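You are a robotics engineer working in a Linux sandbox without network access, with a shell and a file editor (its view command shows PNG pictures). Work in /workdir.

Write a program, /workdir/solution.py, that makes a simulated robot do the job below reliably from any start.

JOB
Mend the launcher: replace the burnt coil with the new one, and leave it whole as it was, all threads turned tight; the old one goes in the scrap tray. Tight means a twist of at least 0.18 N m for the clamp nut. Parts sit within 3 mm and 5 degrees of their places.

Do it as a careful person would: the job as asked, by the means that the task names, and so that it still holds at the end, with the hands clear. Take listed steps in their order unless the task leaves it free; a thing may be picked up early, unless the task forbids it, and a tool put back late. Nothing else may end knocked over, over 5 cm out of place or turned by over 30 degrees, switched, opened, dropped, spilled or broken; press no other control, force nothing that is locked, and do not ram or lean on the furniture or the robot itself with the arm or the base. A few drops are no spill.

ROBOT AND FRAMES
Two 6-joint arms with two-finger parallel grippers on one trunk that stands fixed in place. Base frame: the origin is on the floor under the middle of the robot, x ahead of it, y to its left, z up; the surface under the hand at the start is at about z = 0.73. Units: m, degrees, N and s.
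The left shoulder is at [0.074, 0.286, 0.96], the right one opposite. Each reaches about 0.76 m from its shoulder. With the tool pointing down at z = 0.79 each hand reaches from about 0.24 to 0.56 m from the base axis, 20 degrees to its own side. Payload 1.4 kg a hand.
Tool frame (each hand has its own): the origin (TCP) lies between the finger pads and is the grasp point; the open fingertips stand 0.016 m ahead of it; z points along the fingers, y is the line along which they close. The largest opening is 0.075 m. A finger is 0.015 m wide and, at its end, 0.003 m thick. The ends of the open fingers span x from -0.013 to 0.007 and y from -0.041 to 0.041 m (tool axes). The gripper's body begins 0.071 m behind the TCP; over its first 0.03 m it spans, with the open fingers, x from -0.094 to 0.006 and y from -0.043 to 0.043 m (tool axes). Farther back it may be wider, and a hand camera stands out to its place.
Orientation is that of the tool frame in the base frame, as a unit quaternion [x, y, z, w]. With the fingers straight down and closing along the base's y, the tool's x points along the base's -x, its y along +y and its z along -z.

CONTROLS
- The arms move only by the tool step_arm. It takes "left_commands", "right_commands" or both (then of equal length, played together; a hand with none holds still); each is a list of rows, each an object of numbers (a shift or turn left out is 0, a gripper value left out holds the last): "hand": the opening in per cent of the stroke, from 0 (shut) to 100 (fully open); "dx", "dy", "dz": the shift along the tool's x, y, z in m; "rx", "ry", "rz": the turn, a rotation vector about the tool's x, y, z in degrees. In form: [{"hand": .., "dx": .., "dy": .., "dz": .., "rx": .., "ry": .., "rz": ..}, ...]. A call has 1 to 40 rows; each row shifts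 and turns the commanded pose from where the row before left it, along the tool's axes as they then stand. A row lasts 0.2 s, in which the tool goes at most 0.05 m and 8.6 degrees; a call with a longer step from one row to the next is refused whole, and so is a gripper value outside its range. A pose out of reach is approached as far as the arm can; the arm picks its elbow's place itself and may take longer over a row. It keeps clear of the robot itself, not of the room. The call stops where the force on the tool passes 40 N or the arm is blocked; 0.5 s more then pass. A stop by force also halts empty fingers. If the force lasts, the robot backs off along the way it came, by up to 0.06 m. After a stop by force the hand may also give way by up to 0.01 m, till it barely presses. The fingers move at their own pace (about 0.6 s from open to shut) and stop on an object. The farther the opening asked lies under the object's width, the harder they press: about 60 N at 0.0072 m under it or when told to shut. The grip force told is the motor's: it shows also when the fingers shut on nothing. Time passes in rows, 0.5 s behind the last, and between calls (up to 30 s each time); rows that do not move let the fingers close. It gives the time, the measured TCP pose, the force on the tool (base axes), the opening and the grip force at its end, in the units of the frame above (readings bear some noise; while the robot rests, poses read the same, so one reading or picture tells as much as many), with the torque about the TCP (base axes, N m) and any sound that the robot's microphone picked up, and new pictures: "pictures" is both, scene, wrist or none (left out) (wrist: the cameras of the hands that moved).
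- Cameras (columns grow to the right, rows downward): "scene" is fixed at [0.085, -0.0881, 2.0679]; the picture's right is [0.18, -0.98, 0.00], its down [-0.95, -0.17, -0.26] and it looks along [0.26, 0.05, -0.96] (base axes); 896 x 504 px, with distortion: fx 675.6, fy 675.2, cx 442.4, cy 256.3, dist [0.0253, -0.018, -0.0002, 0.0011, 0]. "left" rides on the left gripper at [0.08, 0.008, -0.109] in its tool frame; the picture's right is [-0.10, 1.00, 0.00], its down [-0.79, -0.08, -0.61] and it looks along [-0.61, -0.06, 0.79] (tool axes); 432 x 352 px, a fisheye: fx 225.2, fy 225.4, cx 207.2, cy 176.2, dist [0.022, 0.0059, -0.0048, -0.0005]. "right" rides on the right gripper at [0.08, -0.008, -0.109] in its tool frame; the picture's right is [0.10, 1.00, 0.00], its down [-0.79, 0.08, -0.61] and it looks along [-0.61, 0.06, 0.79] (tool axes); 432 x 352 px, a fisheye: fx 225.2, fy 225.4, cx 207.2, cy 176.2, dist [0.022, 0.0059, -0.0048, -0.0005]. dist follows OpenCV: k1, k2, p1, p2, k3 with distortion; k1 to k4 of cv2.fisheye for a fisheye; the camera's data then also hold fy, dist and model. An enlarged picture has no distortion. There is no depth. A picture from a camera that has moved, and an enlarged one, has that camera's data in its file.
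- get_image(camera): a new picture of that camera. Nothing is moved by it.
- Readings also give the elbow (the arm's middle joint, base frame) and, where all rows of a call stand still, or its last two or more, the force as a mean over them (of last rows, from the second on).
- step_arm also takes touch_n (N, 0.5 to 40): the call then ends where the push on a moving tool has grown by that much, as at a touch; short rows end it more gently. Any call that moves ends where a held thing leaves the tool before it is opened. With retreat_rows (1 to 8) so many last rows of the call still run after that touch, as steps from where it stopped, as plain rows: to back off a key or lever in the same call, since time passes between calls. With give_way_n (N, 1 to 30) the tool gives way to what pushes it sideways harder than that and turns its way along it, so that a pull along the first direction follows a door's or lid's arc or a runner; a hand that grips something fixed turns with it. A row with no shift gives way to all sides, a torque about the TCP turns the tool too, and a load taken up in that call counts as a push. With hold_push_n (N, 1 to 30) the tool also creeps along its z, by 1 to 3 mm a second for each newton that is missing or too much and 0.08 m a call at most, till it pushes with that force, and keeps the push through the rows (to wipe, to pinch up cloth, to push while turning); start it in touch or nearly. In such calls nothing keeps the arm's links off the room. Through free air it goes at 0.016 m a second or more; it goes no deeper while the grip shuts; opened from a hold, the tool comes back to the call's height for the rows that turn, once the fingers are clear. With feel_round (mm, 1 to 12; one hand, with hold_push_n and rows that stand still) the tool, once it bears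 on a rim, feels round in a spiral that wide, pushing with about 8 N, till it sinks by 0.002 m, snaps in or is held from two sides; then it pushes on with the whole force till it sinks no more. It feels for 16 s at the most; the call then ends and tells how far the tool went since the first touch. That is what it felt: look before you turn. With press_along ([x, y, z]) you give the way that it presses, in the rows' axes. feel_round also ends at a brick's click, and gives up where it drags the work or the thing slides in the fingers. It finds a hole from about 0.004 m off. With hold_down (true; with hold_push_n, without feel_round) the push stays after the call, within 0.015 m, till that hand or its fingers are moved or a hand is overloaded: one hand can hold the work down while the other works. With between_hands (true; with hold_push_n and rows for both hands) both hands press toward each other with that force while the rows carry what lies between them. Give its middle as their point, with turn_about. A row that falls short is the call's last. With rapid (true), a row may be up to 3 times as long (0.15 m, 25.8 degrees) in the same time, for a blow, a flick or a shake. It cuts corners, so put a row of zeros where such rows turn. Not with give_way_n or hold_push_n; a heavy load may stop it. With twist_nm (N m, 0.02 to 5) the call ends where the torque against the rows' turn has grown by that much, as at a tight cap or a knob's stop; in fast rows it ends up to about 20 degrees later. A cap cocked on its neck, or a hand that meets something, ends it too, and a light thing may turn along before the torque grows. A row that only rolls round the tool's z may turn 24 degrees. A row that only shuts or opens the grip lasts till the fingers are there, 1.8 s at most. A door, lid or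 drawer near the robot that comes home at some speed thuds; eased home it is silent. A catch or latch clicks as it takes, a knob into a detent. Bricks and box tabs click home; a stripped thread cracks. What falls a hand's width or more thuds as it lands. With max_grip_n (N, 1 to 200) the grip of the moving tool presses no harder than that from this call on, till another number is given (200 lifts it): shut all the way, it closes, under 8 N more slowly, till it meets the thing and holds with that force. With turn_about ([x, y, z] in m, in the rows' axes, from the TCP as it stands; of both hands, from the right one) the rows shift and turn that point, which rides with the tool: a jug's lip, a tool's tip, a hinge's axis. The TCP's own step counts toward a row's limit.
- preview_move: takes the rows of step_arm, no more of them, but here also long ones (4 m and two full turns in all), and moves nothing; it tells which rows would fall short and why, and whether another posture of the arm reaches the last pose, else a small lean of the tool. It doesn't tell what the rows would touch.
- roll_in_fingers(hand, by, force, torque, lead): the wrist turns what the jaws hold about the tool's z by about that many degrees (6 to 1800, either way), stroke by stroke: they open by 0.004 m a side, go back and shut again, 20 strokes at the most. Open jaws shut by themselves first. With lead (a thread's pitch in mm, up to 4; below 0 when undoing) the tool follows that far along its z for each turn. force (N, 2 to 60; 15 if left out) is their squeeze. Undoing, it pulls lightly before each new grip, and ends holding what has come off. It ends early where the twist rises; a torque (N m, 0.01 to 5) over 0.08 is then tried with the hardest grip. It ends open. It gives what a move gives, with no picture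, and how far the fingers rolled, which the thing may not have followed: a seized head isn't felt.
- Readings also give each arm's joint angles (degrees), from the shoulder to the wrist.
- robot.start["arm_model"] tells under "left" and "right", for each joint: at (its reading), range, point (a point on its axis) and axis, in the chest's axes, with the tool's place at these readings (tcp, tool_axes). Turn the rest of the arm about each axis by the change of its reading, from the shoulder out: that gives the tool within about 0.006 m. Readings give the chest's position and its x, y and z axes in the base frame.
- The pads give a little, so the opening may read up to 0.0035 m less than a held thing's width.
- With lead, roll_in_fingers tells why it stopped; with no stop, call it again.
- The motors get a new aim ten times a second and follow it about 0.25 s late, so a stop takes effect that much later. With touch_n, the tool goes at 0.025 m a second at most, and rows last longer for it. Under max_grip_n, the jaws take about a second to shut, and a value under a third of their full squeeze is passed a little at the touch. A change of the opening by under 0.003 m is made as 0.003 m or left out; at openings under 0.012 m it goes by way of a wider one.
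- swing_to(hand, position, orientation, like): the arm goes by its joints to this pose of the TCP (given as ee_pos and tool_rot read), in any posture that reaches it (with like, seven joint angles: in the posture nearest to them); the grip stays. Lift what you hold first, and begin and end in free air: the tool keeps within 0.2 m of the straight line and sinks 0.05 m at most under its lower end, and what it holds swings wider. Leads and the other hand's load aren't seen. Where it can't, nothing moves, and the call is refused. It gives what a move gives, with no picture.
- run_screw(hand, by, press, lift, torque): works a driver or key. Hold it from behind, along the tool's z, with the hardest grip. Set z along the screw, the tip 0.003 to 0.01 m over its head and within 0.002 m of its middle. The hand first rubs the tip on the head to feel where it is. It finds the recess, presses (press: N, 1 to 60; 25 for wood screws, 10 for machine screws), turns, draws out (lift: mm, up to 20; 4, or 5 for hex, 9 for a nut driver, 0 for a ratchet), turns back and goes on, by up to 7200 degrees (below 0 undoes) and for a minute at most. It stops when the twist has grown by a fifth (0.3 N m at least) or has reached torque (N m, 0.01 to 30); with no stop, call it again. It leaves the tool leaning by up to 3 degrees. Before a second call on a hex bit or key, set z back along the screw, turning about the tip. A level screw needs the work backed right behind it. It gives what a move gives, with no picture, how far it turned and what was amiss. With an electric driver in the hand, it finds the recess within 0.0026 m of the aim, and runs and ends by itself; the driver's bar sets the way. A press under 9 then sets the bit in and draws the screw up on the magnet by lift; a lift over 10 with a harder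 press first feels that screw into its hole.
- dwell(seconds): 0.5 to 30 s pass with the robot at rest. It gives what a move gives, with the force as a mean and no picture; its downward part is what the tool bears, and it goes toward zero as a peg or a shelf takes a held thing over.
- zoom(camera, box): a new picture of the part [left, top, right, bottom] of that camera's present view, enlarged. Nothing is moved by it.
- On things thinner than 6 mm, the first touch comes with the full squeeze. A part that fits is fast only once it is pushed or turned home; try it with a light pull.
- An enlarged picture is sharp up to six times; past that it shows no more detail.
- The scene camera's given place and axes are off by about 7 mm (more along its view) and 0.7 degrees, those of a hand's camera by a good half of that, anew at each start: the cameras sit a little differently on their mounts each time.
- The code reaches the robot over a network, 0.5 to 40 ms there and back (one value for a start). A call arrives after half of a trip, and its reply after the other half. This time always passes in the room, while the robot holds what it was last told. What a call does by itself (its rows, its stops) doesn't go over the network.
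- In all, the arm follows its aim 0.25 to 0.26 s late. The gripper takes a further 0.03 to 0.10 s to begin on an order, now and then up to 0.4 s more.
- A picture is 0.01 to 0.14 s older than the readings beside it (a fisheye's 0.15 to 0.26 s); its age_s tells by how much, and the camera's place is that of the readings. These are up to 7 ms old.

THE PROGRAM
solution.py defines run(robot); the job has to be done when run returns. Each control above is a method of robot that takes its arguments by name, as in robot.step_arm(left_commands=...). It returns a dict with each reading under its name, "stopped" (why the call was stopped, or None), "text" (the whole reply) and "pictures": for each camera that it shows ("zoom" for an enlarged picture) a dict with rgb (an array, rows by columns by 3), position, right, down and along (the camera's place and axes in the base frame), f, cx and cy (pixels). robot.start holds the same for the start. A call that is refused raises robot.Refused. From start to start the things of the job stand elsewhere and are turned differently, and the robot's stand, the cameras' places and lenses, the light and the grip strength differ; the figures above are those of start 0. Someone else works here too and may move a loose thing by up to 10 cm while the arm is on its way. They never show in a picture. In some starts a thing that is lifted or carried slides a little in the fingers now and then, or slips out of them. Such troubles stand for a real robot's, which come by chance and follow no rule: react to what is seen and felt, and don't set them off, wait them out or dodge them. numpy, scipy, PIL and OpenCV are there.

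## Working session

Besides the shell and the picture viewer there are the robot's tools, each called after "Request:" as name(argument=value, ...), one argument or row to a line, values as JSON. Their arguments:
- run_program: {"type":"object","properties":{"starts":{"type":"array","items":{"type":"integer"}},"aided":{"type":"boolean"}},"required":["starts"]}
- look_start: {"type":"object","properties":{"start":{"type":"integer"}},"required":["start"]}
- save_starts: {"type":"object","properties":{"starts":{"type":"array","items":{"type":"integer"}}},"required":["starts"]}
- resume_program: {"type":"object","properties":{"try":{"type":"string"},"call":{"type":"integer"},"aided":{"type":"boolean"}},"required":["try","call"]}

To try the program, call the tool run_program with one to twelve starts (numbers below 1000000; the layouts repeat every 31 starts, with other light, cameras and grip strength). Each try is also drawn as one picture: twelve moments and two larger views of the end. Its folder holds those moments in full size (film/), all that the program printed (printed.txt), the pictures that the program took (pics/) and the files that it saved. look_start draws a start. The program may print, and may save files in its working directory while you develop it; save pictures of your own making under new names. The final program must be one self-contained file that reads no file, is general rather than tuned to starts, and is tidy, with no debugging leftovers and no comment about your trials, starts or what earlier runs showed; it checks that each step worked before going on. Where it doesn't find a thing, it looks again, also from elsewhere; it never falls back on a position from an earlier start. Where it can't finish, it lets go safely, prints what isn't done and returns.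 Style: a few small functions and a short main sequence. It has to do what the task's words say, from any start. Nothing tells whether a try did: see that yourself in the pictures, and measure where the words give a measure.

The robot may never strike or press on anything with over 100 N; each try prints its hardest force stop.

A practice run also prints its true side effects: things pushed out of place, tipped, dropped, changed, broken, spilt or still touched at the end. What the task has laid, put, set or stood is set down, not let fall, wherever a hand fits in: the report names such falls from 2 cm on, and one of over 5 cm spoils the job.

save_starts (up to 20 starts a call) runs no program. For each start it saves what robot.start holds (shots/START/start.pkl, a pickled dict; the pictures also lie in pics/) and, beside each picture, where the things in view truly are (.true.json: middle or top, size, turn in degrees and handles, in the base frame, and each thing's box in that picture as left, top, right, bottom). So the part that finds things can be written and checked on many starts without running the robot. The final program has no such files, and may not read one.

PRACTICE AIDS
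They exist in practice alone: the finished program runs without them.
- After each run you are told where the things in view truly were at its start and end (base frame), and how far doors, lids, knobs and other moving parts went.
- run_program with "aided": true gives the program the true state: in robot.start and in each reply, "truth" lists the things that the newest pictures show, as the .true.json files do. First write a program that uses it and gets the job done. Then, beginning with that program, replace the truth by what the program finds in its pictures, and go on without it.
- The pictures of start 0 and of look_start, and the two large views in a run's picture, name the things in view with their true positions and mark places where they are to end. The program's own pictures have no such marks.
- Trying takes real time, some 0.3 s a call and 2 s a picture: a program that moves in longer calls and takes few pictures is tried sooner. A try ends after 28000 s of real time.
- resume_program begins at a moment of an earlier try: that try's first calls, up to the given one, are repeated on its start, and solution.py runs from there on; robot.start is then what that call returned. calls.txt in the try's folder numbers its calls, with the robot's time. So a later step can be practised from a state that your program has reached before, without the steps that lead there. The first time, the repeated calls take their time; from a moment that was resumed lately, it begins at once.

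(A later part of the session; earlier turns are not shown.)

```bash
cd /workdir; cat src/b_models.py src/c_arm.py
```

```text
# ---------------------------------------------------------------- the things (sizes in mm)

# The tool's pose in the part's frame, the width gripped, and whether the grip is good for a close fit.
Hold = namedtuple("Hold", "tool width fine", defaults=[True])
HALF_TURN = [np.eye(4), turn("z", 180)]
LEANS = (25, 15, 33, 5, 40, -5)
STUD = 46 * MM
PITCH = 1 * MM
THREAD = 6 * MM
NUT_HOME = 71.9 * MM
TIGHT = 0.38


def grip_at(frame, lean):
    """Tool pose whose pads close along the frame's y on its origin, the wrist leaning back to -x."""
    return frame @ turn("y", 180 - lean) @ rise(-9 * MM)


def holds_at(height, width):
    """The good grips, from above at that height."""
    return [Hold(grip_at(rise(height * MM), lean), width * MM) for lean in LEANS]


def holds_round(point, axis, width):
    """Makeshift grips for a part that has fallen: from all round a point, closing along that axis."""
    frames = [pose(np.multiply(point, MM)) @ turn("z", 90 * (axis == "x")) @ half for half in HALF_TURN]
    return [Hold(grip_at(frame, lean), width * MM, False) for frame in frames for lean in range(0, 360, 20)]


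def make_launcher():
    """Its origin is on the table under the coil's seat; the rails run along y, the posts stand on x."""
    top = np.vstack([box((-62.05, 62.05), (-110, 110), [6.3]), box((-61, 61), (-109, 109), [6.2])])
    solids = [Solid(top, "steel"), Solid(box((-62, 62), (-109.9, 109.9), (0, 6.2)), "black", traced=False)]
    rail = (15.1, 6.3), (15.1, 33.3), (7.9, 33.3), (4.5, 26.6), (4.5, 6.3)
    post = drum(7.05, (6.3, 56.3), sides=6)[:, [1, 0, 2]]
    stud = np.vstack([drum(3.05, (56.3, 70.5), sides=12), drum(2.1, [72], sides=12)])
    for s in (-1, 1):
        ys = (26 * s, 108.1 * s)
        solids += [Solid([(t * x, y, z) for y in ys for x, z in rail], "yellow") for t in (-1, 1)]
        solids += [Solid(box((-4.5, 4.5), ys, (6.3, 26.6)), "yellow"),
                   Solid(box((-26.4, 26.4), (23.6 * s, 26 * s), (6.3, 19.7)), "yellow"),
                   Solid(box((24.1 * s, 26.4 * s), (-26, 26), (6.3, 19.7)), "yellow")]
        solids += [Solid(corners + (s * STUD / MM, 0, 0), "steel") for corners in (post, stud)]
    return Thing("launcher", solids, "yellow", HALF_TURN)


def make_bridge():
    solids = [Solid(box((-7.45, 7.45), (-22.9, 22.9), (-12.2, 13.3)), "orange")]
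    for s in (-1, 1):
        solids += [Solid(box((7.45 * s, 57.7 * s), (-10.9, 10.9), (-13.15, -7)), "orange"),
                   Solid(drum(4, (-13.17, -6.98), sides=16) + (s * STUD / MM, 0, 0), "rust")]
    holds = holds_at(3, 46) + holds_round((0, 0, 0), "y", 46) + holds_round((0, 17, 4), "x", 15)
    return Thing("clamp bridge", solids, "orange", HALF_TURN, [turn("x", a) for a in (0, 90, 180)], holds)


def make_nut():
    knob = np.vstack([drum(13.6, [-3.75]), drum(14, (-2.8, 7.85)), drum(13.25, [9])])
    solids = [Solid(knob, "black"), Solid(drum(9, (-8.9, -3.75)), "brass"),
              Solid(drum(3.37, (-8.92, 9.02), sides=16), "hole")]
    holds = holds_at(4.6, 27) + holds_round((0, 0, 3.5), "y", 27) + holds_round((0, 0, -2), "y", 27)
    holds += [Hold(grip_at(turn("x", side) @ rise(3 * MM), 0), 18 * MM, False) for side in (-90, 90)]
    return Thing("clamp nut", solids, "dark", [turn("z", a) for a in range(0, 360, 15)],
                 [turn("y", a) for a in (0, 90, 180)], holds)


def make_coil(name, flange, wire, colour):
    """Its bore runs along y."""
    solids = [Solid(box((-22.6, 22.6), (17.9 * s, 21.95 * s), (-22.6, 22.6)), flange) for s in (-1, 1)]
    solids += [Solid(drum(radius, (-half, half))[:, [0, 2, 1]], paint)
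               for radius, half, paint in ((20.05, 17.9, wire), (12.15, 22, "ring"))]
    holds = holds_at(14, 44) + holds_round((12, 0, 12), "y", 44) + holds_round((0, 18, 12), "x", 45)
    return Thing(name, solids, colour, [turn("y", a) @ half for a in range(0, 360, 90) for half in HALF_TURN],
                 [np.eye(4), turn("x", 90)], holds)


def make_tray():
    def ring(x, y, cut):
        quarter = np.array([(x, y - cut), (x - 0.3 * cut, y - 0.3 * cut), (x - cut, y)])
        half = np.vstack([quarter, quarter[::-1] * (-1, 1)])
        return np.vstack([half, -half])

    outer, inner = ring(60, 50, 7), ring(57, 47, 4)
    walls = [Solid([(*rim[k], z) for rim in (outer, inner) for k in (i - 1, i) for z in (1, 28)], "red")
             for i in range(len(outer))]
    floor = Solid([(*corner, z) for corner in inner for z in (0, 4)], "red", traced=False)
    return Thing("scrap tray", walls + [floor], "red", HALF_TURN, creased=False)


@functools.lru_cache(maxsize=None)
def make_hand(opening):
    """The gripper in the tool frame; a finger's sections are (z, least x, most x, inner y, outer y)."""
    sections = [(16, -5.9, 6.5, 0, 2.9), (-10.9, -29.2, 6.7, 0.75, 7.5), (-36, -51.3, 6.6, 2.45, 18),
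                (-50, -85, 8, 0, 27), (-75, -90, 8, 0, 27)]
    fingers = [Solid([(x, s * (opening / 2 + y), z) for z, *span in pair for x in span[:2] for y in span[2:]],
                     "black", traced=i < 2) for s in (-1, 1) for i, pair in enumerate(zip(sections, sections[1:]))]
    body = box((-94, 8), (-60, 60), (-130, -58))
    camera = [(x, y, z) for y in (-26, 26) for x, z in ((60, -96), (94, -96), (110, -115), (110, -140), (60, -140))]
    bulk = [Solid(corners, "black", traced=False) for corners in (body, camera)]
    return Thing("hand", fingers + bulk, creased=False)


def make_platform():
    """The robot's own table, on which its arms stand, in the base frame."""
    return Thing("platform", [Solid(box((-100, 165), (-450, 450), (800, 890)), "black")]).at(np.eye(4))


# ---------------------------------------------------------------- the arms

JOINTS = [0, 1, 3, 4, 5, 6]
PARKING = {"right": (0.26, -0.42), "left": (0.26, 0.42)}
STROKE = 75 * MM
TOUCH = 3.5  # N beyond the joints' friction that tell of a contact
AMPLE = 1.75  # margin of reach within which a moving arm keeps closely to its path
JOINT_OFFSET = np.array([1, 2, 2, 2, 1, 1])  # how far each joint's reading may be off, in degrees
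JOINT_SAG = np.array([0.2, 0.6, 0.6, 0.6, 0.5, 0.4])
JOINT_PLAY = np.array([0.1, 0.05, 0.05, 0.1, 0.1, 0.15])
SAG_SPAN = np.radians([120, 60, 80, 80, 80, 150])
State = namedtuple("State", "joints travel sightings jacobian fixed creep")


class Arm:
    """One arm. Poses are true ones: what its camera has seen teaches it the error of its readings."""

    def __init__(self, robot, side):
        self.robot, self.side = robot, side
        model = robot.start["arm_model"][side]
        chest = pose(robot.start["chest position"], np.transpose(robot.start["chest axes"]))
        self.home = np.radians(model["at"])[JOINTS]
        self.limits = np.radians(model["range"])[JOINTS]
        self.pivots = apply(chest, model["point"])[JOINTS]
        self.axes = unit(np.array(model["axis"])[JOINTS] @ chest[:3, :3].T)
        self.flange = chest @ pose(model["tcp"], np.transpose(model["tool_axes"]))
        self.joints, self.travel = self.home, 0.0
        self.lessons, self.weights, self.precision, self.sightings = [], [], None, 0
        self.take_in(robot.start)
        self.aim, self.at_rest, self.calibrated = self.read, True, False
        self.lens, self.white = robot.start["pictures"][side], np.ones(3)
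        axes = Rotation.from_matrix(np.transpose([self.lens[key] for key in ("right", "down", "along")]))
        self.mount = inv(self.read) @ pose(self.lens["position"], axes.as_matrix())

    def take_in(self, reply):
        place, rotation, self.force, self.moment, self.opening, angles = (
            np.array(reply[f"{self.side}_{key}"])
            for key in ("ee_pos", "tool_rot", "contact_force", "moment", "gripper_width", "joint angles"))
        joints = np.radians(angles)[JOINTS]
        self.joints, self.travel = joints, self.travel + np.abs(joints - self.joints).sum()
        self.read = pose(place, Rotation.from_quat(rotation).as_matrix())
        self.pose = displaced(self.read, self.error(joints))

    # Kinematics

    def forward(self, joints):
        """Tool pose and Jacobian at these joint angles."""
        chain, lines = np.eye(4), []
        swings = Rotation.from_rotvec(self.axes * (joints - self.home)[:, None]).as_matrix()
        for pivot, axis, swing in zip(self.pivots, self.axes, swings):
            lines.append((apply(chain, pivot), chain[:3, :3] @ axis))
            chain = chain @ pose(pivot - swing @ pivot, swing)
        tool = chain @ self.flange
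        pivots, axes = np.transpose(lines, (1, 0, 2))
        return tool, np.hstack([np.cross(axes, tool[:3, 3] - pivots), axes]).T

    def inverse(self, reading, joints):
        """Joint angles, sought from the given ones, at which the tool's pose reads so; and whether they reach it."""
        for _ in range(15):
            now, jacobian = self.forward(joints)
            miss = difference(reading, now)
            if np.abs(miss).max() < 0.5 * MM:
                return joints, True
            step = np.linalg.solve(jacobian.T @ jacobian + 1e-4 * np.eye(6), jacobian.T @ miss)
            joints = np.clip(joints + step / max(1, np.abs(step).max() / 0.6), *self.limits.T)
        return joints, False

    def solve(self, tool):
        """Joint angles for a true tool pose, and whether they reach it."""
        joints, _ = self.inverse(displaced(tool, difference(self.read, self.pose)), np.radians([0, 40, 90, 30, 90, 0]))
        return self.inverse(displaced(tool, -self.error(joints)), joints)

    def reaches(self, tool, margin=1.0):
        """Whether the arm gets there with its elbow bent, clear of its joints' stops and of the parked other arm."""
        joints, reached = self.solve(tool)
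        bent = joints[2] > (20 + 16 * margin) * DEG
        alone = np.linalg.norm(tool[:2, 3] * (1, -1) - PARKING[self.side]) > 0.25
        return reached and bent and alone and np.abs(self.limits.T - joints).min() > (1 + 5 * margin) * DEG

    def within_reach(self, tool):
        """The pose, with the fingers tipped away from the shoulder as far as it takes to get there."""
        axis = unit(np.cross(tool[:3, 3] - self.pivots[0], UP))
        tipped = (displaced(tool, np.r_[0, 0, 0, axis * degrees * DEG]) for degrees in range(0, 40, 3))
        return next((p for p in tipped if self.reaches(p, 0.5)), tool)

    def bearing(self, place):
        x, y = place[:2] - self.pivots[0, :2]
        return np.degrees(np.arctan2(y, x))

    # The error of the readings, as a Gaussian process over postures

    def state(self, joints):
        """How errors of the joints, the base and the camera's mount show at the tool in this posture."""
        tool, jacobian = self.forward(joints)
        yaw = np.r_[np.cross(UP, tool[:3, 3] - GRID.mean(axis=(0, 1)) @ np.eye(2, 3)), UP]
        level = np.column_stack([np.eye(6)[0] * MM, np.eye(6)[1] * MM, yaw * 0.15 * DEG])
        fixed = np.column_stack([12 * level, np.eye(6)[2] * 8 * MM,
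                                 np.kron(np.diag([1.5 * MM, 0.5 * DEG]), tool[:3, :3])])
        return State(joints, self.travel + np.abs(joints - self.joints).sum(), self.sightings,
                     jacobian * DEG, fixed, 0.25 * level)

    @staticmethod
    def covariance(a, b):
        """Covariance of the errors in two states: fixed offsets, sag, play and the landmark's creep."""
        alike = np.exp(-0.5 * np.sum(((a.joints - b.joints) / SAG_SPAN) ** 2))
        recent = np.exp(-abs(a.travel - b.travel) / (40 * DEG))
        variance = JOINT_OFFSET ** 2 + JOINT_SAG ** 2 * alike + JOINT_PLAY ** 2 * recent
        return ((a.jacobian * variance) @ b.jacobian.T + a.fixed @ b.fixed.T
                + min(a.sightings, b.sightings) * a.creep @ b.creep.T)

    def learn(self, tool, noise):
        """Take in the true tool pose that the camera has just measured, with its covariance."""
        self.sightings += 1
        noise = noise + np.diag(np.repeat([0.1 * MM, 0.07 * DEG], 3) ** 2)
        self.lessons.append((self.state(self.joints), difference(tool, self.read), noise))
        if len(self.lessons) > 50:
            postures = np.array([lesson[0].joints for lesson in self.lessons])
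            gaps = np.abs(postures[:, None] - postures).sum(axis=2) + 99 * np.tri(len(postures))
            del self.lessons[gaps.min(axis=1).argmin()]
        states, errors, noises = zip(*self.lessons)
        joint = np.block([[self.covariance(a, b) for b in states] for a in states]) + block_diag(*noises)
        self.precision = np.linalg.inv(joint)
        self.weights = (self.precision @ np.concatenate(errors)).reshape(-1, 6)
        self.pose = displaced(self.read, self.error(self.joints))

    def doubt(self, place):
        """How far off, in distance and degrees, the arm may see a thing at this place, given its lessons so far."""
        state, shift = self.state(self.joints), lever(place - self.pose[:3, 3])
        shared = np.hstack([self.covariance(state, lesson[0]) for lesson in self.lessons])
        left = shift @ (self.covariance(state, state) - shared @ self.precision @ shared.T) @ shift.T
        return np.sqrt(np.abs(np.diag(left)).reshape(2, 3).sum(axis=1)) / (1, DEG)

    def error(self, joints):
        state = self.state(joints)
        return sum((self.covariance(state, lesson[0]) @ w for lesson, w in zip(self.lessons, self.weights)),
                   np.zeros(6))

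    def reading_for(self, tool):
        """What the arm will read when the tool is truly there."""
        return displaced(tool, -self.error(self.solve(tool)[0]))

    # Motion

    def play(self, aims, opening=None, **options):
        """Set the fingers, then run through commanded poses, a row each."""
        aims = aims if opening is None else [self.aim] + aims
        self.at_rest = False
        for first in range(0, len(aims), 40):
            rows = []
            for aim in aims[first:first + 40]:
                step = to_twist(inv(self.aim) @ aim) / np.repeat([1, DEG], 3)
                rows.append(dict(zip(("dx", "dy", "dz", "rx", "ry", "rz"), step.round(8).tolist())))
                self.aim = aim
            if opening is not None:
                rows[0]["hand"] = float(np.clip(100 * opening / STROKE, 0, 100))
            self.heed(self.robot.step_arm(**{f"{self.side}_commands": rows}, **options))

    def heed(self, reply):
        """Take in the reply to a move, which may have been cut short."""
        self.take_in(reply)
        trouble = reply["stopped"] or ("out of reach" in reply["text"] and "out of reach")
        if trouble:
            self.aim = self.read
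            raise Setback(f"the {self.side} arm: {trouble.split(';')[0]}")

    def restate(self):
        """Give the commanded pose anew as a whole, since the small errors of the rows add up."""
        if self.reaches(self.pose, 0):
            with contextlib.suppress(self.robot.Refused):
                self.heed(self.robot.swing_to(
                    hand=self.side, position=self.aim[:3, 3].tolist(),
                    orientation=Rotation.from_matrix(self.aim[:3, :3]).as_quat().tolist(),
                    like=np.insert(np.degrees(self.joints), 2, 0).tolist()))

    def move(self, *tools, pace=30 * MM, **options):
        """Go in straight lines through true poses. The tool would stray from them if the joints turned fast."""
        aims, joints = [self.aim], self.joints
        for tool in tools:
            before, joints = joints, self.solve(tool)[0]
            start, end = aims[-1], displaced(tool, -self.error(joints))
            rows = int(max(*apart(end, start) / (pace, 8), *np.abs(joints - before)[1:5] / (4 * DEG))) + 1
            aims += [displaced(start, difference(end, start) * (i + 1) / rows) for i in range(rows)]
        self.play(aims[1:], **options)

    def lift(self, height, **options):
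        self.move(above(self.pose, height), pace=8 * MM, **options)

    def settle(self, tool):
        """Nudge the command till the soft, sticky joints have really brought the tool there."""
        goal = self.reading_for(tool)
        for _ in range(4):
            if apart(goal, self.read)[0] > 7 * MM:
                raise Setback(f"the {self.side} hand is held up")
            if any(apart(goal, self.read) > (1.3 * MM, 0.8)):
                self.play([displaced(self.aim, 0.75 * difference(goal, self.read))])

    def descend(self, tool, stride, steer=True):
        """Go down to a true pose in even strides, which keeps the joints' lag steady, steering onto the line to it.

        Tells whether the tool came to bear on something first.
        """
        goal, limit, down = self.reading_for(tool), max(self.force[2], 1) + TOUCH, np.r_[-upward(tool), 0, 0, 0]
        for count in range(int(difference(goal, self.read) @ down / stride) + 6):
            miss = difference(goal, self.read)
            if miss @ down < 0.7 * MM or self.force[2] > limit:
                break
            step = down * np.clip(miss @ down, MM, stride) + (miss - miss @ down * down) * steer * (0.5 if count else 0.8)
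            self.play([displaced(self.aim, step / max(1, *apart(goal, self.read) / (40 * MM, 8)))])
        return self.force[2] > limit

    def ease(self):
        """Take the push off what the tool bears on."""
        for _ in range(8):
            if self.force[2] > 0.5:
                self.play([rise(MM) @ self.aim])

    def tug(self, newtons):
        """Pull up no harder than that. Tells whether what is gripped came along; if not, the pull is taken off."""
        aim = self.aim
        for height in (1.5, 3, 4.5, 6, 8, 10, 13, 16, 19):
            self.play([rise(height * MM) @ aim])
            if self.force[2] < -newtons:
                self.play([aim])
                return False
        return True

    def grip(self, newtons):
        self.play([], opening=0, max_grip_n=newtons)

    # Pictures

    def hand(self, opening=None):
        return make_hand(round(float(self.opening if opening is None else opening) / MM)).at(self.pose)

    def zoom(self, corners):
        if not self.at_rest:
            self.take_in(self.robot.dwell(seconds=0.5))
            self.at_rest = True
        picture = self.robot.zoom(camera=self.side, box=[int(c) for c in corners])["pictures"]["zoom"]
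        return View(picture["rgb"] / self.white, picture["f"], (picture["cx"], picture["cy"]), self.pose @ self.mount)

    def overview(self):
        return self.zoom(np.tile(self.lens["rgb"].shape[1::-1], 2) * (0.08, 0.03, 0.9, 0.6))

    def view(self, place, radius):
        """An enlarged picture of a ball of that radius, or None if the camera does not face it."""
        x, y, z = apply(inv(self.pose @ self.mount), place)
        lens, off_axis, size = self.lens, np.hypot(x, y) + 1e-9, np.array(self.lens["rgb"].shape[1::-1])
        middle = np.array([x, y]) * lens["f"] * np.arctan2(off_axis, z) / off_axis + (lens["cx"], lens["cy"])
        half = np.clip(lens["f"] * np.arctan(radius / np.hypot(off_axis, z)), 30, 150)
        if np.any(np.abs(middle - size / 2) > (size + half) / 2 - 25) or off_axis > 1.7 * z:
            return None
        return self.zoom(np.r_[np.maximum(middle - half, 0), np.minimum(middle + half, size)])
```

```bash
cd /workdir; cat src/d_bench.py src/f_job.py
```

```text
# ---------------------------------------------------------------- the work place: moving about and looking

SURE, VERY_SURE = 0.55, 0.64  # share of a thing's edges that must be found before a fit is believed
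LOOKOUTS = [("right", 0.37, -0.06), ("left", 0.37, 0.17), ("right", 0.40, -0.30), ("right", 0.46, -0.14),
            ("left", 0.47, 0.20), ("right", 0.28, -0.12), ("left", 0.28, 0.12)]


def aloft(x, y):
    return grip_at(on_table((x, y)) @ rise(0.25 - 0.4 * max(x - 0.4, 0)), 10)


def stamp(cells, points, value):
    return cv2.fillConvexPoly(cells, cv2.convexHull((points[:, ::-1] / CELL).round().astype(np.int32)), value)


class Bench:
    """The two arms and what they know of the things before them."""

    def __init__(self, robot):
        self.arms = {side: Arm(robot, side) for side in ("right", "left")}
        self.arm = self.arms["left"]
        self.launcher, self.tray, self.bridge = make_launcher(), make_tray(), make_bridge()
        self.burnt = make_coil("burnt coil", "soot", "char", "dark")
        self.new = make_coil("new coil", "white", "copper", "orange")
        self.nuts = [make_nut(), make_nut()]
        self.things = [self.launcher, self.tray, self.bridge, self.burnt, self.new, *self.nuts, make_platform()]
        self.coil_seat = Place(self.launcher, rise(33.5 * MM), 10 * MM)
        self.bridge_seat = Place(self.launcher, rise(69.9 * MM), 15.3 * MM)
        self.studs = [Place(self.launcher, pose((x, 0, NUT_HOME + THREAD)), 3.2 * MM) for x in (-STUD, STUD)]
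        self.bare_mat = np.zeros(GRID.shape[:2], bool)
        self.setbacks = 0  # in the present step; as they mount up, it is gone about in other ways

    @property
    def load(self):
        return next((t for t in self.things if t.is_on(self.arm)), None)

    def known(self, *but):
        return [t for t in self.things if t.place and t not in but]

    # Moving about

    def use(self, arm):
        """Work with this arm from now on; the other one goes out of the way."""
        if arm is not self.arm:
            self.park()
            self.arm = arm

    def park(self):
        self.travel(aloft(*PARKING[self.arm.side]))

    def clearance(self, points, *but, table=TABLE):
        return min([points[:, 2].min() - table] + [t.gap(points) for t in self.known(*but)])

    def travel(self, tool):
        """Go up, across and down to a pose, high enough to clear what is in the way."""
        arm, load, start = self.arm, self.load, self.arm.pose
        body = np.vstack([arm.hand().points] + ([apply(load.place.offset, load.points)] if load else []))
        swing = wrap(heading(tool) - arm.bearing(tool[:3, 3])) - wrap(heading(start) - arm.bearing(tool[:3, 3]))
        spin = np.eye(6)[5] * swing * DEG
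        change = difference(displaced(tool, -spin), start)
        distance = np.linalg.norm(change[:2])
        line = [displaced(displaced(start, s * change), s * spin)
                for s in np.linspace(0, 1, int(max(distance / (25 * MM), abs(swing) / 7)) + 2)]
        lowest = TABLE + 0.11 if distance > 60 * MM and not load else min(start[2, 3], tool[2, 3])
        for height in lowest + np.arange(0, 0.16, 8 * MM):
            path = [rise(max(height - p[2, 3], 0)) @ p for p in line]
            if all(self.clearance(apply(p, body), load) > min(4 * MM + distance / 3, 14 * MM) for p in path):
                break
        arm.move(*map(arm.within_reach, path), tool)
        arm.restate()

    # Looking

    def calibrate(self):
        """Find where the camera really sits on the hand from the fingers' outline, and its tint from their grey."""
        arm = self.arm
        arm.play([], opening=STROKE)
        view = arm.view(arm.pose[:3, 3], 52 * MM)
        guesses = [pose(view.pose[:3, 2] * depth * MM) @ arm.pose for depth in (0, -4, 4, -8, 8, -12, 12)]
        found = recognise(view, arm.hand(), guesses, [], 12 * MM, spread=(5, 0.4))
        if found.share > VERY_SURE:
            arm.mount, arm.calibrated = inv(found.pose) @ arm.pose @ arm.mount, True
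            pixels = view.pixels(8)
            grey = np.median(sample(view.rgb, pixels)[covered(view, [arm.hand().at(found.pose)], pixels)], axis=0)
            arm.white = grey / grey.mean()

    def take_bearings(self, found):
        """Let the arm learn its true pose from the launcher as seen, unless it is the launcher that has moved."""
        arm, launcher = self.arm, self.launcher
        facing = launcher.pose[:3, 0] if launcher.place else (1, 0, 0)
        seen = found.pose @ turn("z", 0 if found.pose[:3, 0] @ facing > 0 else 180)
        level = on_table(seen[:3, 3], heading(seen))
        if not launcher.place:
            level[:2, 3] += (arm.pose - level @ inv(seen) @ arm.pose)[:2, 3]
        if not launcher.place or (arm.lessons and any(
                apart(level, launcher.pose) > 3 * arm.doubt(launcher.centre) + (8 * MM, 2.5))):
            launcher.place = Place(None, level)
        to_tool = lever((arm.pose - seen)[:3, 3]) @ np.kron(np.eye(2), found.pose[:3, :3])
        arm.learn(launcher.pose @ inv(seen) @ arm.pose, 4 * to_tool @ np.linalg.inv(found.info) @ to_tool.T)

    def measure(self, thing, guesses=None, reach=15 * MM):
        """The thing's pose as the working hand sees it near one of the guesses, or None if it is not there."""
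        arm, guesses = self.arm, guesses or thing.whereabouts()
        too_flat = thing is self.launcher and unit((arm.pose @ arm.mount - guesses[0])[:3, 3])[2] < 0.48
        view = None if too_flat else arm.view(apply(guesses[0], thing.middle), 0.9 * thing.radius + reach)
        if view is None:
            return None
        riders = [t for t in self.things if t.is_on(thing)]
        found = recognise(view, thing, guesses, self.known(thing, *riders) + [arm.hand()], reach, riders)
        if found.share < (VERY_SURE if thing is self.launcher else SURE):
            return None
        if thing is self.launcher:
            self.take_bearings(found)
            return thing.pose
        if thing is self.tray:
            eye, sight = view.pose[:3, 3], (found.pose - view.pose)[:3, 3]
            return on_table(eye + sight * (TABLE - eye[2]) / sight[2], heading(found.pose))
        return thing.squared(found.pose)

    def notice(self, thing, guesses=None, reach=15 * MM):
        """Measure a thing and note where it is. One that is still at its place on another thing stays on it."""
        seen = self.measure(thing, guesses, reach)
        if seen is not None and not (thing.place and thing.place.support and thing.fits(seen, thing.pose, 4 * MM, 6)):
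            thing.place = Place(None, seen)
        return seen is not None

    def confirm(self, thing):
        """Look at a thing again from here; someone may have moved it."""
        expected = thing.pose
        if not (self.notice(thing) and thing.fits(thing.pose, expected, 25 * MM, 20)):
            raise Setback(f"the {thing.name} is not where it was")

    def survey(self):
        """Take a wide picture, and note where it shows bare mat."""
        view = self.arm.overview()
        look, seen = from_above(view, 0, [self.arm.hand()] + self.known())
        self.bare_mat = np.where(seen, coloured(cv2.medianBlur(look.astype(np.float32), 3), "mat"), self.bare_mat)
        return view

    def spot(self, thing):
        """Look for a thing from where the hand is: first where it was, then all around."""
        if thing.place and self.notice(thing, reach=(20 if self.arm.lessons else 50) * MM):
            return True
        grounds = [t for t in (self.launcher, self.tray) if t.place and thing.holds]
        screens = [t for t in self.known(thing, *grounds) if not t.is_on(thing)] + [self.arm.hand()]
        spots = likely_spots(self.survey(), thing, screens, grounds)
        ways = [thing.lying_at, thing.tumbled_at] if thing.place and thing.holds else [thing.lying_at]
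        return any(self.notice(thing, way(spot), 10 * MM + thing.radius / 4) for way in ways for spot in spots)

    def find(self, thing):
        """See that a thing is still in its place, or look for it from one lookout after another, the nearest first."""
        lookouts = [lookout for lookout in LOOKOUTS if not self.load or lookout[0] == self.arm.side]
        if thing.place:
            if self.arm.lessons and self.notice(thing, reach=20 * MM):
                return
            lookouts.sort(key=lambda lookout: np.linalg.norm(thing.centre[:2] - lookout[1:] - (0.08, 0))
                          + 0.15 * (lookout[0] != self.arm.side))
        if not any(self.look_out(*lookout) and self.spot(thing) for lookout in lookouts):
            raise Setback(f"the {thing.name} is nowhere to be seen")

    def look_out(self, side, x, y):
        """Bring a hand over the table and let it take its bearings. Tells whether it has them."""
        self.use(self.arms[side])
        self.travel(aloft(x, y))
        if not self.arm.calibrated:
            self.calibrate()
        if self.arm.calibrated:
            self.spot(self.launcher)
        return bool(self.arm.lessons)

    def engage(self, arm):
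        """Change to an arm, and see that it has its bearings."""
        self.use(arm)
        if not (arm.lessons or any(self.look_out(*lookout) for lookout in LOOKOUTS if lookout[0] == arm.side)):
            raise Setback(f"the {arm.side} hand does not see the launcher")

    def room(self, part, lie):
        """For each cell of the table, how much bare mat would be left round the part if it lay there turned like that."""
        bare = cv2.morphologyEx(self.bare_mat.astype(np.uint8), cv2.MORPH_CLOSE, np.ones((5, 5)))
        for thing in self.known(part):
            stamp(bare, apply(thing.pose, thing.points)[:, :2] - GRID[0, 0], 0)
        footprint = stamp(np.zeros((49, 49), np.uint8), part.points @ lie[:2, :3].T + 24 * CELL, 1)
        return cv2.erode(cv2.distanceTransform(bare, cv2.DIST_L2, 5), footprint) * CELL

    def free_spot(self, part, lie, wish):
        """The spot with room for the part and the fingers that lies nearest to the wish."""
        lack = np.maximum(32 * MM - self.room(part, lie), 0)
        return GRID.reshape(-1, 2)[(np.linalg.norm((GRID - wish[:2]) * (2, 1), axis=-1) + 20 * lack).argmin()]


# ---------------------------------------------------------------- the job

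def look_round(bench):
    bench.find(bench.launcher)
    bench.burnt.place, bench.bridge.place = bench.coil_seat, bench.bridge_seat
    for nut, stud in zip(bench.nuts, bench.studs):
        nut.place = Place(bench.launcher, rise(-THREAD) @ stud.offset)
    bench.find(bench.tray)
    bench.find(bench.new)


def set_aside(bench, part):
    release(bench, carry(bench, part, stops(bench, part, part.rests[:1])))


def is_threaded(bench, nut, stud):
    if not nut.place.support:
        bench.find(nut)
    return not bench.load and on_stud(nut, stud)


def take_off(bench, nut, stud):
    if is_threaded(bench, nut, stud):
        unscrew(bench, nut, stud)
    set_aside(bench, nut)


def screw_on(bench, nut, stud):
    if not is_threaded(bench, nut, stud):
        start_thread(bench, nut, stud)
    run_down(bench, nut, stud)


def scrap(bench, part):
    tray = bench.tray

    def is_in_tray():
        return not bench.load and all(np.abs(apply(inv(tray.pose), part.centre)) < np.multiply((45, 35, 42), MM))

    if not is_in_tray():
        floor = [inv(tray.pose) @ pose(tray.pose[:3, 3]) @ turn("z", degrees) @ pose((x, 0, 4 * MM))
                 for x in (0, -10 * MM) for degrees in (20, 45, -10, -45, 80)]
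        release(bench, carry(bench, part, [Place(tray, spot @ part.rests[0]) for spot in floor]))
    bench.find(part)
    if not is_in_tray():
        raise Setback(f"the {part.name} does not lie in the scrap tray")


def install(bench, part, seat):
    release(bench, carry(bench, part, [seat]))
    if not (bench.notice(part) and part.is_on(bench.launcher)):
        raise Setback(f"the {part.name} does not sit in its place")


def back_off(bench):
    """After a setback: note a part that has left the fingers, open empty fingers, and rise clear."""
    arm, load = bench.arm, bench.load
    arm.play([arm.aim] * 3)
    if load and arm.opening < 10 * MM:
        load.place = Place(None, on_table(load.centre, heading(load.pose)) @ load.rests[0])
    arm.lift(25 * MM, opening=None if bench.load else min(arm.opening + GAP, STROKE))


def persist(bench, step, *things):
    """Do a step, taking it up again from where things stand after each setback, every other time with a new grip."""
    for attempt in range(8):
        bench.setbacks = attempt
        try:
            return step(bench, *things)
        except Setback as setback:
            print(f"Trying again: {setback}.")
            with contextlib.suppress(Setback):
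                back_off(bench)
                if bench.load and attempt % 2:
                    let_go(bench)
    raise Stuck("it failed eight times")


def leave(bench):
    """Set down whatever is still held, and take the hand clear."""
    if bench.load:
        let_go(bench)
    bench.park()


def run(robot):
    bench = Bench(robot)
    near, far = zip(bench.nuts, bench.studs)
    steps = [("find the launcher, the tray and the new coil", look_round),
             ("take off the near clamp nut", take_off, *near),
             ("take off the far clamp nut", take_off, *far),
             ("take off the clamp bridge", set_aside, bench.bridge),
             ("put the burnt coil in the scrap tray", scrap, bench.burnt),
             ("seat the new coil", install, bench.new, bench.coil_seat),
             ("put the clamp bridge back", install, bench.bridge, bench.bridge_seat),
             ("screw on the far clamp nut", screw_on, *far),
             ("screw on the near clamp nut", screw_on, *near),
             ("tighten the near clamp nut", tighten, *near),
             ("tighten the far clamp nut", tighten, *far)]
    try:
        while steps:
            persist(bench, *steps[0][1:])
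            del steps[0]
        print("The launcher is mended.")
    except (Stuck, robot.Refused) as reason:
        print(f"Stopped: {reason}. Not done: {'; '.join(step[0] for step in steps)}.")
    with contextlib.suppress(Stuck, robot.Refused):
        persist(bench, leave)
```

```bash
cd /workdir; cat src/e_handling.py
```

```text
# ---------------------------------------------------------------- picking and placing

GAP = 13 * MM  # how much wider than a part the fingers open
GRIP = 40      # N


def tools_for(part, where, hold):
    """The tool poses, pointing more or less down, that hold the part like that when it is there."""
    return [tool for tool in (where @ like @ hold.tool for like in part.likes) if tool[2, 2] < -0.55]


def stance(bench, arm, part, where, hold, margin):
    """One of those that the arm reaches, clear of everything; or None."""
    natural = arm.bearing(where[:3, 3]) / 2
    tools = sorted(tools_for(part, where, hold), key=lambda t: abs(wrap(heading(t) - natural)) + 900 * abs(t[2, 1]))
    fingers = np.vstack([arm.hand(hold.width + extra).points for extra in (0, GAP)])
    table = min(TABLE + 4 * MM, apply(where, part.points)[:, 2].min()) - (5 * MM if part.is_on(arm) else 0)
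    for tool in tools[:13]:
        clear = all(bench.clearance(apply(above(tool, height * MM), fingers), part, table=table)
                    > min(2.5 * margin - 1, 1.5) * MM for height in (0, 15, 35, 60))
        if clear and arm.reaches(tool, margin) and arm.reaches(above(tool, 50 * MM), margin / 2):
            return tool
    return None


def good_holds(bench, part):
    holds = [hold for hold in part.holds if hold.fine]
    return holds[bench.setbacks // 2:] + holds[:bench.setbacks // 2]


def makeshift_holds(part):
    """Those that leave the fingers room on the part as it lies, the most upright first."""
    def slant(hold):
        return min(((tool @ turn("y", 20))[2, 2] for tool in tools_for(part, part.pose, hold)), default=0)

    holds = [hold for hold in part.holds if not hold.fine
             and part.gap(apply(part.pose @ hold.tool, make_hand(round(hold.width / MM) + 6).points)) > 1.5 * MM]
    return sorted(holds, key=lambda hold: slant(hold) + 0.1 * DICE.random())


def stops(bench, part, rests):
    """Places on the bare mat where the part can wait: by the launcher, and between the two arms."""
    near = bench.launcher.centre + ((-0.12, -0.03, 0) if part.radius < 25 * MM else (-0.07, -0.18, 0))
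    between = np.mean([arm.pivots[0] for arm in bench.arms.values()], axis=0) + (0.28, 0, 0)
    lies = [turn("z", degrees) @ rest for rest in rests for degrees in (0, 40, -40, 90, -90)]
    return [Place(None, on_table(bench.free_spot(part, lie, wish)) @ lie) for lie in lies for wish in (near, between)]


def plan(bench, part, goals):
    """Arm, hold and place for the first leg of the shortest way to a goal, by way of the mat if need be."""
    ways = [way for holds in (good_holds(bench, part), makeshift_holds(part))
            for way in itertools.product(bench.arms.values(), holds)]
    places = [part.place] + goals + stops(bench, part, part.rests)

    @functools.lru_cache(maxsize=None)
    def suits(way, place, margin):
        (arm, hold), place = ways[way], places[place]
        return (hold.fine or not place.support) and stance(bench, arm, part, place.pose, hold, margin) is not None

    def leg(start, ends, margin):
        return next(((*ways[w], places[end]) for w in range(len(ways)) if suits(w, start, margin)
                     for end in ends if suits(w, end, margin)), None)

    for margin, detours in [(AMPLE, 0), *itertools.product((1.0, 0.3), range(4))]:
        ends = range(1, len(goals) + 1)
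        for _ in range(detours):
            ends = [stop for stop in range(len(goals) + 1, len(places)) if leg(stop, ends, margin)]
        if leg(0, ends, margin):
            return leg(0, ends, margin)
    raise Setback(f"there is no way to take the {part.name} where it belongs")


def approach(bench, part, hold):
    """Bring the open fingers round a part, looking again at each stage in case it has moved."""
    arm = bench.arm

    def tool(height):
        found = stance(bench, arm, part, part.pose, hold, margin=0)
        if found is None:
            raise Setback(f"the {part.name} can no longer be gripped as planned")
        return above(found, height)

    def look():
        if part.is_on(bench.launcher):
            bench.confirm(bench.launcher)
            bench.notice(part)
        else:
            if bench.launcher.gap(apply(part.pose, part.points)) < 15 * MM:
                bench.notice(bench.launcher)
            bench.confirm(part)

    bench.travel(tool(45 * MM))
    arm.play([], opening=hold.width + GAP)
    look()
    arm.move(tool(20 * MM))
    look()
    if arm.descend(tool(0), 4 * MM):
        if apart(arm.pose, tool(0))[0] > 3 * MM:
            raise Setback(f"the fingers met something on their way to the {part.name}")
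        arm.ease()


def grasp(bench, part, hold):
    """Close the fingers on a part and lift it a little, with no more pull than its weight takes."""
    arm = bench.arm
    part.place = Place(None, part.pose)
    arm.grip(GRIP)
    if abs(arm.opening - hold.width + MM) > 3.5 * MM:
        raise Setback(f"the fingers did not close on the {part.name} as they should")
    if not pull_off(bench, part, 7):
        raise Setback(f"the {part.name} does not come up")


def pull_off(bench, part, newtons):
    """Tells whether the gripped part has come up under that pull; it is then held."""
    arm, place = bench.arm, part.place
    part.place = Place(arm, inv(arm.pose) @ part.pose)
    if arm.tug(newtons):
        arm.grip(GRIP)
    else:
        part.place = place
    return part.is_on(arm)


def check_load(bench):
    """See how the part lies in the fingers now, as it may have slid or swung. Tells whether it was seen."""
    arm, part = bench.arm, bench.load
    pads = arm.pose @ rise(9 * MM)
    seen = bench.measure(part, [pads @ turn("y", a) @ inv(pads) @ part.pose for a in (0, -12, 12, -25, 25)], 12 * MM)
    if seen is not None:
        part.place = Place(arm, inv(arm.pose) @ seen)
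    return seen is not None


def check_place(bench, place):
    """Look at the place again: its support may have been moved, or something put on it."""
    if place.support:
        return bench.confirm(place.support)
    bench.survey()
    if bench.room(bench.load, place.pose).ravel()[np.linalg.norm(GRID - place.pose[:2, 3], axis=-1).argmin()] < 10 * MM:
        raise Setback(f"the place for the {bench.load.name} is no longer free")


def put_stance(bench, place, margin):
    """The tool pose that sets the held part on a place, or None."""
    hold = Hold(inv(bench.load.place.offset), bench.arm.opening)
    return stance(bench, bench.arm, bench.load, place.pose, hold, margin)


def bring(bench, place):
    """Lower the held part onto a place till it bears there, steering by the camera where it is a close fit."""
    arm, part = bench.arm, bench.load

    def tool(height):
        found = put_stance(bench, place, 0)
        if found is None:
            raise Setback(f"the {part.name} cannot be put down as it lies in the fingers")
        return rise(place.depth + height) @ found

    def look():
        if not check_load(bench):
            raise Setback(f"the {part.name} is not seen in the fingers")
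        check_place(bench, place)

    bench.travel(tool(30 * MM))
    look()
    arm.move(tool(26 * MM), pace=8 * MM)
    if place.depth:
        arm.descend(tool(9 * MM), 2.5 * MM)
        look()
        borne = arm.descend(tool(-MM), 1.5 * MM) or arm.descend(tool(-place.depth - 5 * MM), 1.5 * MM, steer=False)
        look()
    else:
        borne = arm.descend(tool(-20 * MM), 2 * MM)
    if not (borne and part.fits(part.pose, place.pose, *((2.6 * MM, 4) if place.depth else (15 * MM, 10)))):
        raise Setback(f"the {part.name} did not go down into its place")


def release(bench, place):
    """Let go of the part, which now rests on the place, and lift the fingers clear of it."""
    arm = bench.arm
    arm.ease()
    bench.load.place = place
    arm.play([], opening=arm.opening + GAP)
    arm.lift(25 * MM)


def let_go(bench):
    """Set what is held down on the bare mat, however it lies in the fingers."""
    part = bench.load
    floor = grip_at(on_table(stops(bench, part, part.rests[:1])[0].pose[:3, 3]), 15)
    bench.travel(rise(0.08) @ floor)
    bench.arm.descend(floor, 2 * MM)
    release(bench, Place(None, part.pose))


def pick_up(bench, part, goals):
    """Find a part and lift it. Gives the place to take it to first."""
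    bench.find(bench.launcher if part.is_on(bench.launcher) else part)
    arm, hold, place = plan(bench, part, goals)
    bench.engage(arm)
    approach(bench, part, hold)
    grasp(bench, part, hold)
    return place


def carry(bench, part, goals):
    """Take a part to one of the goals, changing grip or hands on the mat if need be. Ends still holding it."""
    if bench.load and goals[0].support:
        bench.find(goals[0].support)
    for _ in range(7):
        places = goals + stops(bench, part, part.rests) if bench.load and check_load(bench) else []
        place = next((p for p in places if put_stance(bench, p, 0.3) is not None), None)
        if bench.load and not place:
            let_go(bench)
        place = place or pick_up(bench, part, goals)
        bring(bench, place)
        if any(place is goal for goal in goals):
            return place
        release(bench, place)
    raise Setback(f"the {part.name} has not got to its place")


# ---------------------------------------------------------------- turning the nuts

def on_stud(nut, stud):
    """Whether the nut, as last seen, is on this stud; if so, it is noted there."""
    x, y, z = apply(inv(stud.pose), nut.centre)
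    if np.hypot(x, y) < 4 * MM and abs(z + THREAD / 2) < 8 * MM:
        nut.place = Place(stud.support, rise(z) @ stud.offset)
    return nut.is_on(stud.support)


def raised(bench, nut, stud):
    """Look how far the nut stands over its seat."""
    bench.notice(bench.launcher)
    nut.place = Place(None, nut.pose)
    if not (bench.notice(nut, [nut.pose], 10 * MM) and on_stud(nut, stud)):
        raise Setback("the clamp nut is not seen on its stud")
    return THREAD + (nut.pose - stud.pose)[2, 3]


class Spanner:
    """A hand around a nut on its stud; it swings about the stud as far as the arm goes."""

    def __init__(self, bench, arm, nut, hold):
        self.bench, self.arm, self.nut, self.hold = bench, arm, nut, hold
        middle = arm.bearing(nut.centre)
        self.first, self.last = (middle + 5 * way * sum(1 for _ in itertools.takewhile(
            self.is_free, middle + way * np.arange(5, 101, 5))) for way in (-1, 1))

    @property
    def angle(self):
        return heading(self.arm.pose @ inv(self.hold.tool))

    def tool(self, angle, height=0.0):
        return pose(self.nut.centre + UP * height) @ turn("z", angle) @ self.hold.tool

    def is_free(self, angle):
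        points = apply(self.tool(angle, 10 * MM), self.arm.hand(self.hold.width + GAP).points)
        return (abs(angle) < max(105 - 15 * self.bench.setbacks, 60) and self.arm.reaches(self.tool(angle), AMPLE)
                and self.bench.clearance(points, self.nut) > 5 * MM)

    def swing(self, to, height=0.0, lead=0.0, **options):
        """Swing the hand to that angle, rising by `lead` for each degree."""
        start = self.angle
        angles = np.linspace(start, to, int(abs(to - start) / 23) + 2)[1:]
        self.arm.move(*(self.tool(a, height + lead * (a - start)) for a in angles), **options)

    def go_back(self, to):
        self.swing(to, opening=self.hold.width + GAP)
        self.arm.restate()
        self.arm.settle(self.tool(to))

    def stroke(self, to, newtons, push=MM):
        """Grip the nut and turn it to that angle, following the thread with a slight push. Gives how far it rose."""
        start = self.angle
        self.swing(to, -push, PITCH / 360, opening=0, max_grip_n=newtons)
        if abs(self.arm.opening - self.hold.width) > 4 * MM:
            self.nut.place = Place(None, self.nut.pose)
            raise Setback("the fingers have lost the clamp nut")
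        risen = (self.angle - start) * PITCH / 360
        self.nut.place = Place(self.bench.launcher, rise(risen) @ self.nut.place.offset)
        return risen


def reach_for_nut(bench, nut):
    """Bring the open fingers round a nut on its stud, having first learnt the arm's errors over the swing."""
    bench.find(bench.launcher)
    best = max((Spanner(bench, arm, nut, hold) for arm in bench.arms.values() for hold in good_holds(bench, nut)),
               key=lambda spanner: min(spanner.last - spanner.first, 120))
    if best.last - best.first < 40:
        raise Setback("no hand can turn the clamp nut where it is")
    bench.engage(best.arm)
    for angle in (best.first + 10, best.last - 10):
        bench.travel(best.tool(angle, 25 * MM))
        bench.notice(bench.launcher)
    approach(bench, nut, best.hold)
    return Spanner(bench, best.arm, nut, best.hold)


def unscrew(bench, nut, stud):
    """Turn a nut up its stud till a light pull lifts it off. Ends holding it."""
    spanner = reach_for_nut(bench, nut)
    for count in range(40):
        spanner.go_back(spanner.first)
        if count % 3 == 0:
            height = raised(bench, nut, stud)
        height += spanner.stroke(spanner.last, GRIP if height < MM else 25)
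        if height > THREAD - 0.3 * MM and pull_off(bench, nut, 1 + TOUCH):
            return
    raise Setback("the clamp nut does not come off")


def start_thread(bench, nut, stud):
    """Set the nut on its stud and turn it into the thread under a light push."""
    carry(bench, nut, [stud])
    arm = bench.arm
    nut.place = Place(bench.launcher, pose(apply(inv(bench.launcher.pose), nut.centre)))
    hold = Hold(inv(pose(nut.centre) @ turn("z", heading(arm.pose))) @ arm.pose, arm.opening)
    spanner = Spanner(bench, arm, nut, hold)
    spanner.stroke(spanner.first, 25, push=3 * MM)
    arm.lift(25 * MM, opening=hold.width + GAP)


def run_down(bench, nut, stud):
    """Screw a nut on till it bears on the bridge. The light grip would slip before anything is strained."""
    spanner = reach_for_nut(bench, nut)
    for count in range(40):
        stiff = count > 0 and bench.arm.moment[2] > 0.17
        spanner.go_back(spanner.last)
        if count % 3 == 0 or stiff:
            height = raised(bench, nut, stud)
        if stiff and height < 1 * MM:
            return bench.arm.lift(25 * MM)
        height += spanner.stroke(spanner.first, 25, push=2 * MM if height > THREAD - MM else MM)
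    raise Setback("the clamp nut does not run down its thread")


def tighten(bench, nut, stud):
    """Turn a seated nut on in small steps till it is well past the twist that counts as tight."""
    spanner = reach_for_nut(bench, nut)
    arm = bench.arm
    for _ in range(3):
        start = min(spanner.last, spanner.first + 130)
        spanner.go_back(start)
        raised(bench, nut, stud)
        arm.move(spanner.tool(start - 5))
        friction = arm.moment[2]
        arm.settle(spanner.tool(start - 5))
        arm.grip(50)
        for angle in np.arange(start - 8, spanner.first, -3):
            arm.move(spanner.tool(angle))
            if arm.moment[2] - friction > TIGHT:
                arm.play([], opening=spanner.hold.width + GAP)
                if raised(bench, nut, stud) < 1 * MM:
                    return arm.lift(25 * MM)
                break
    raise Setback("the clamp nut does not get tight")
```

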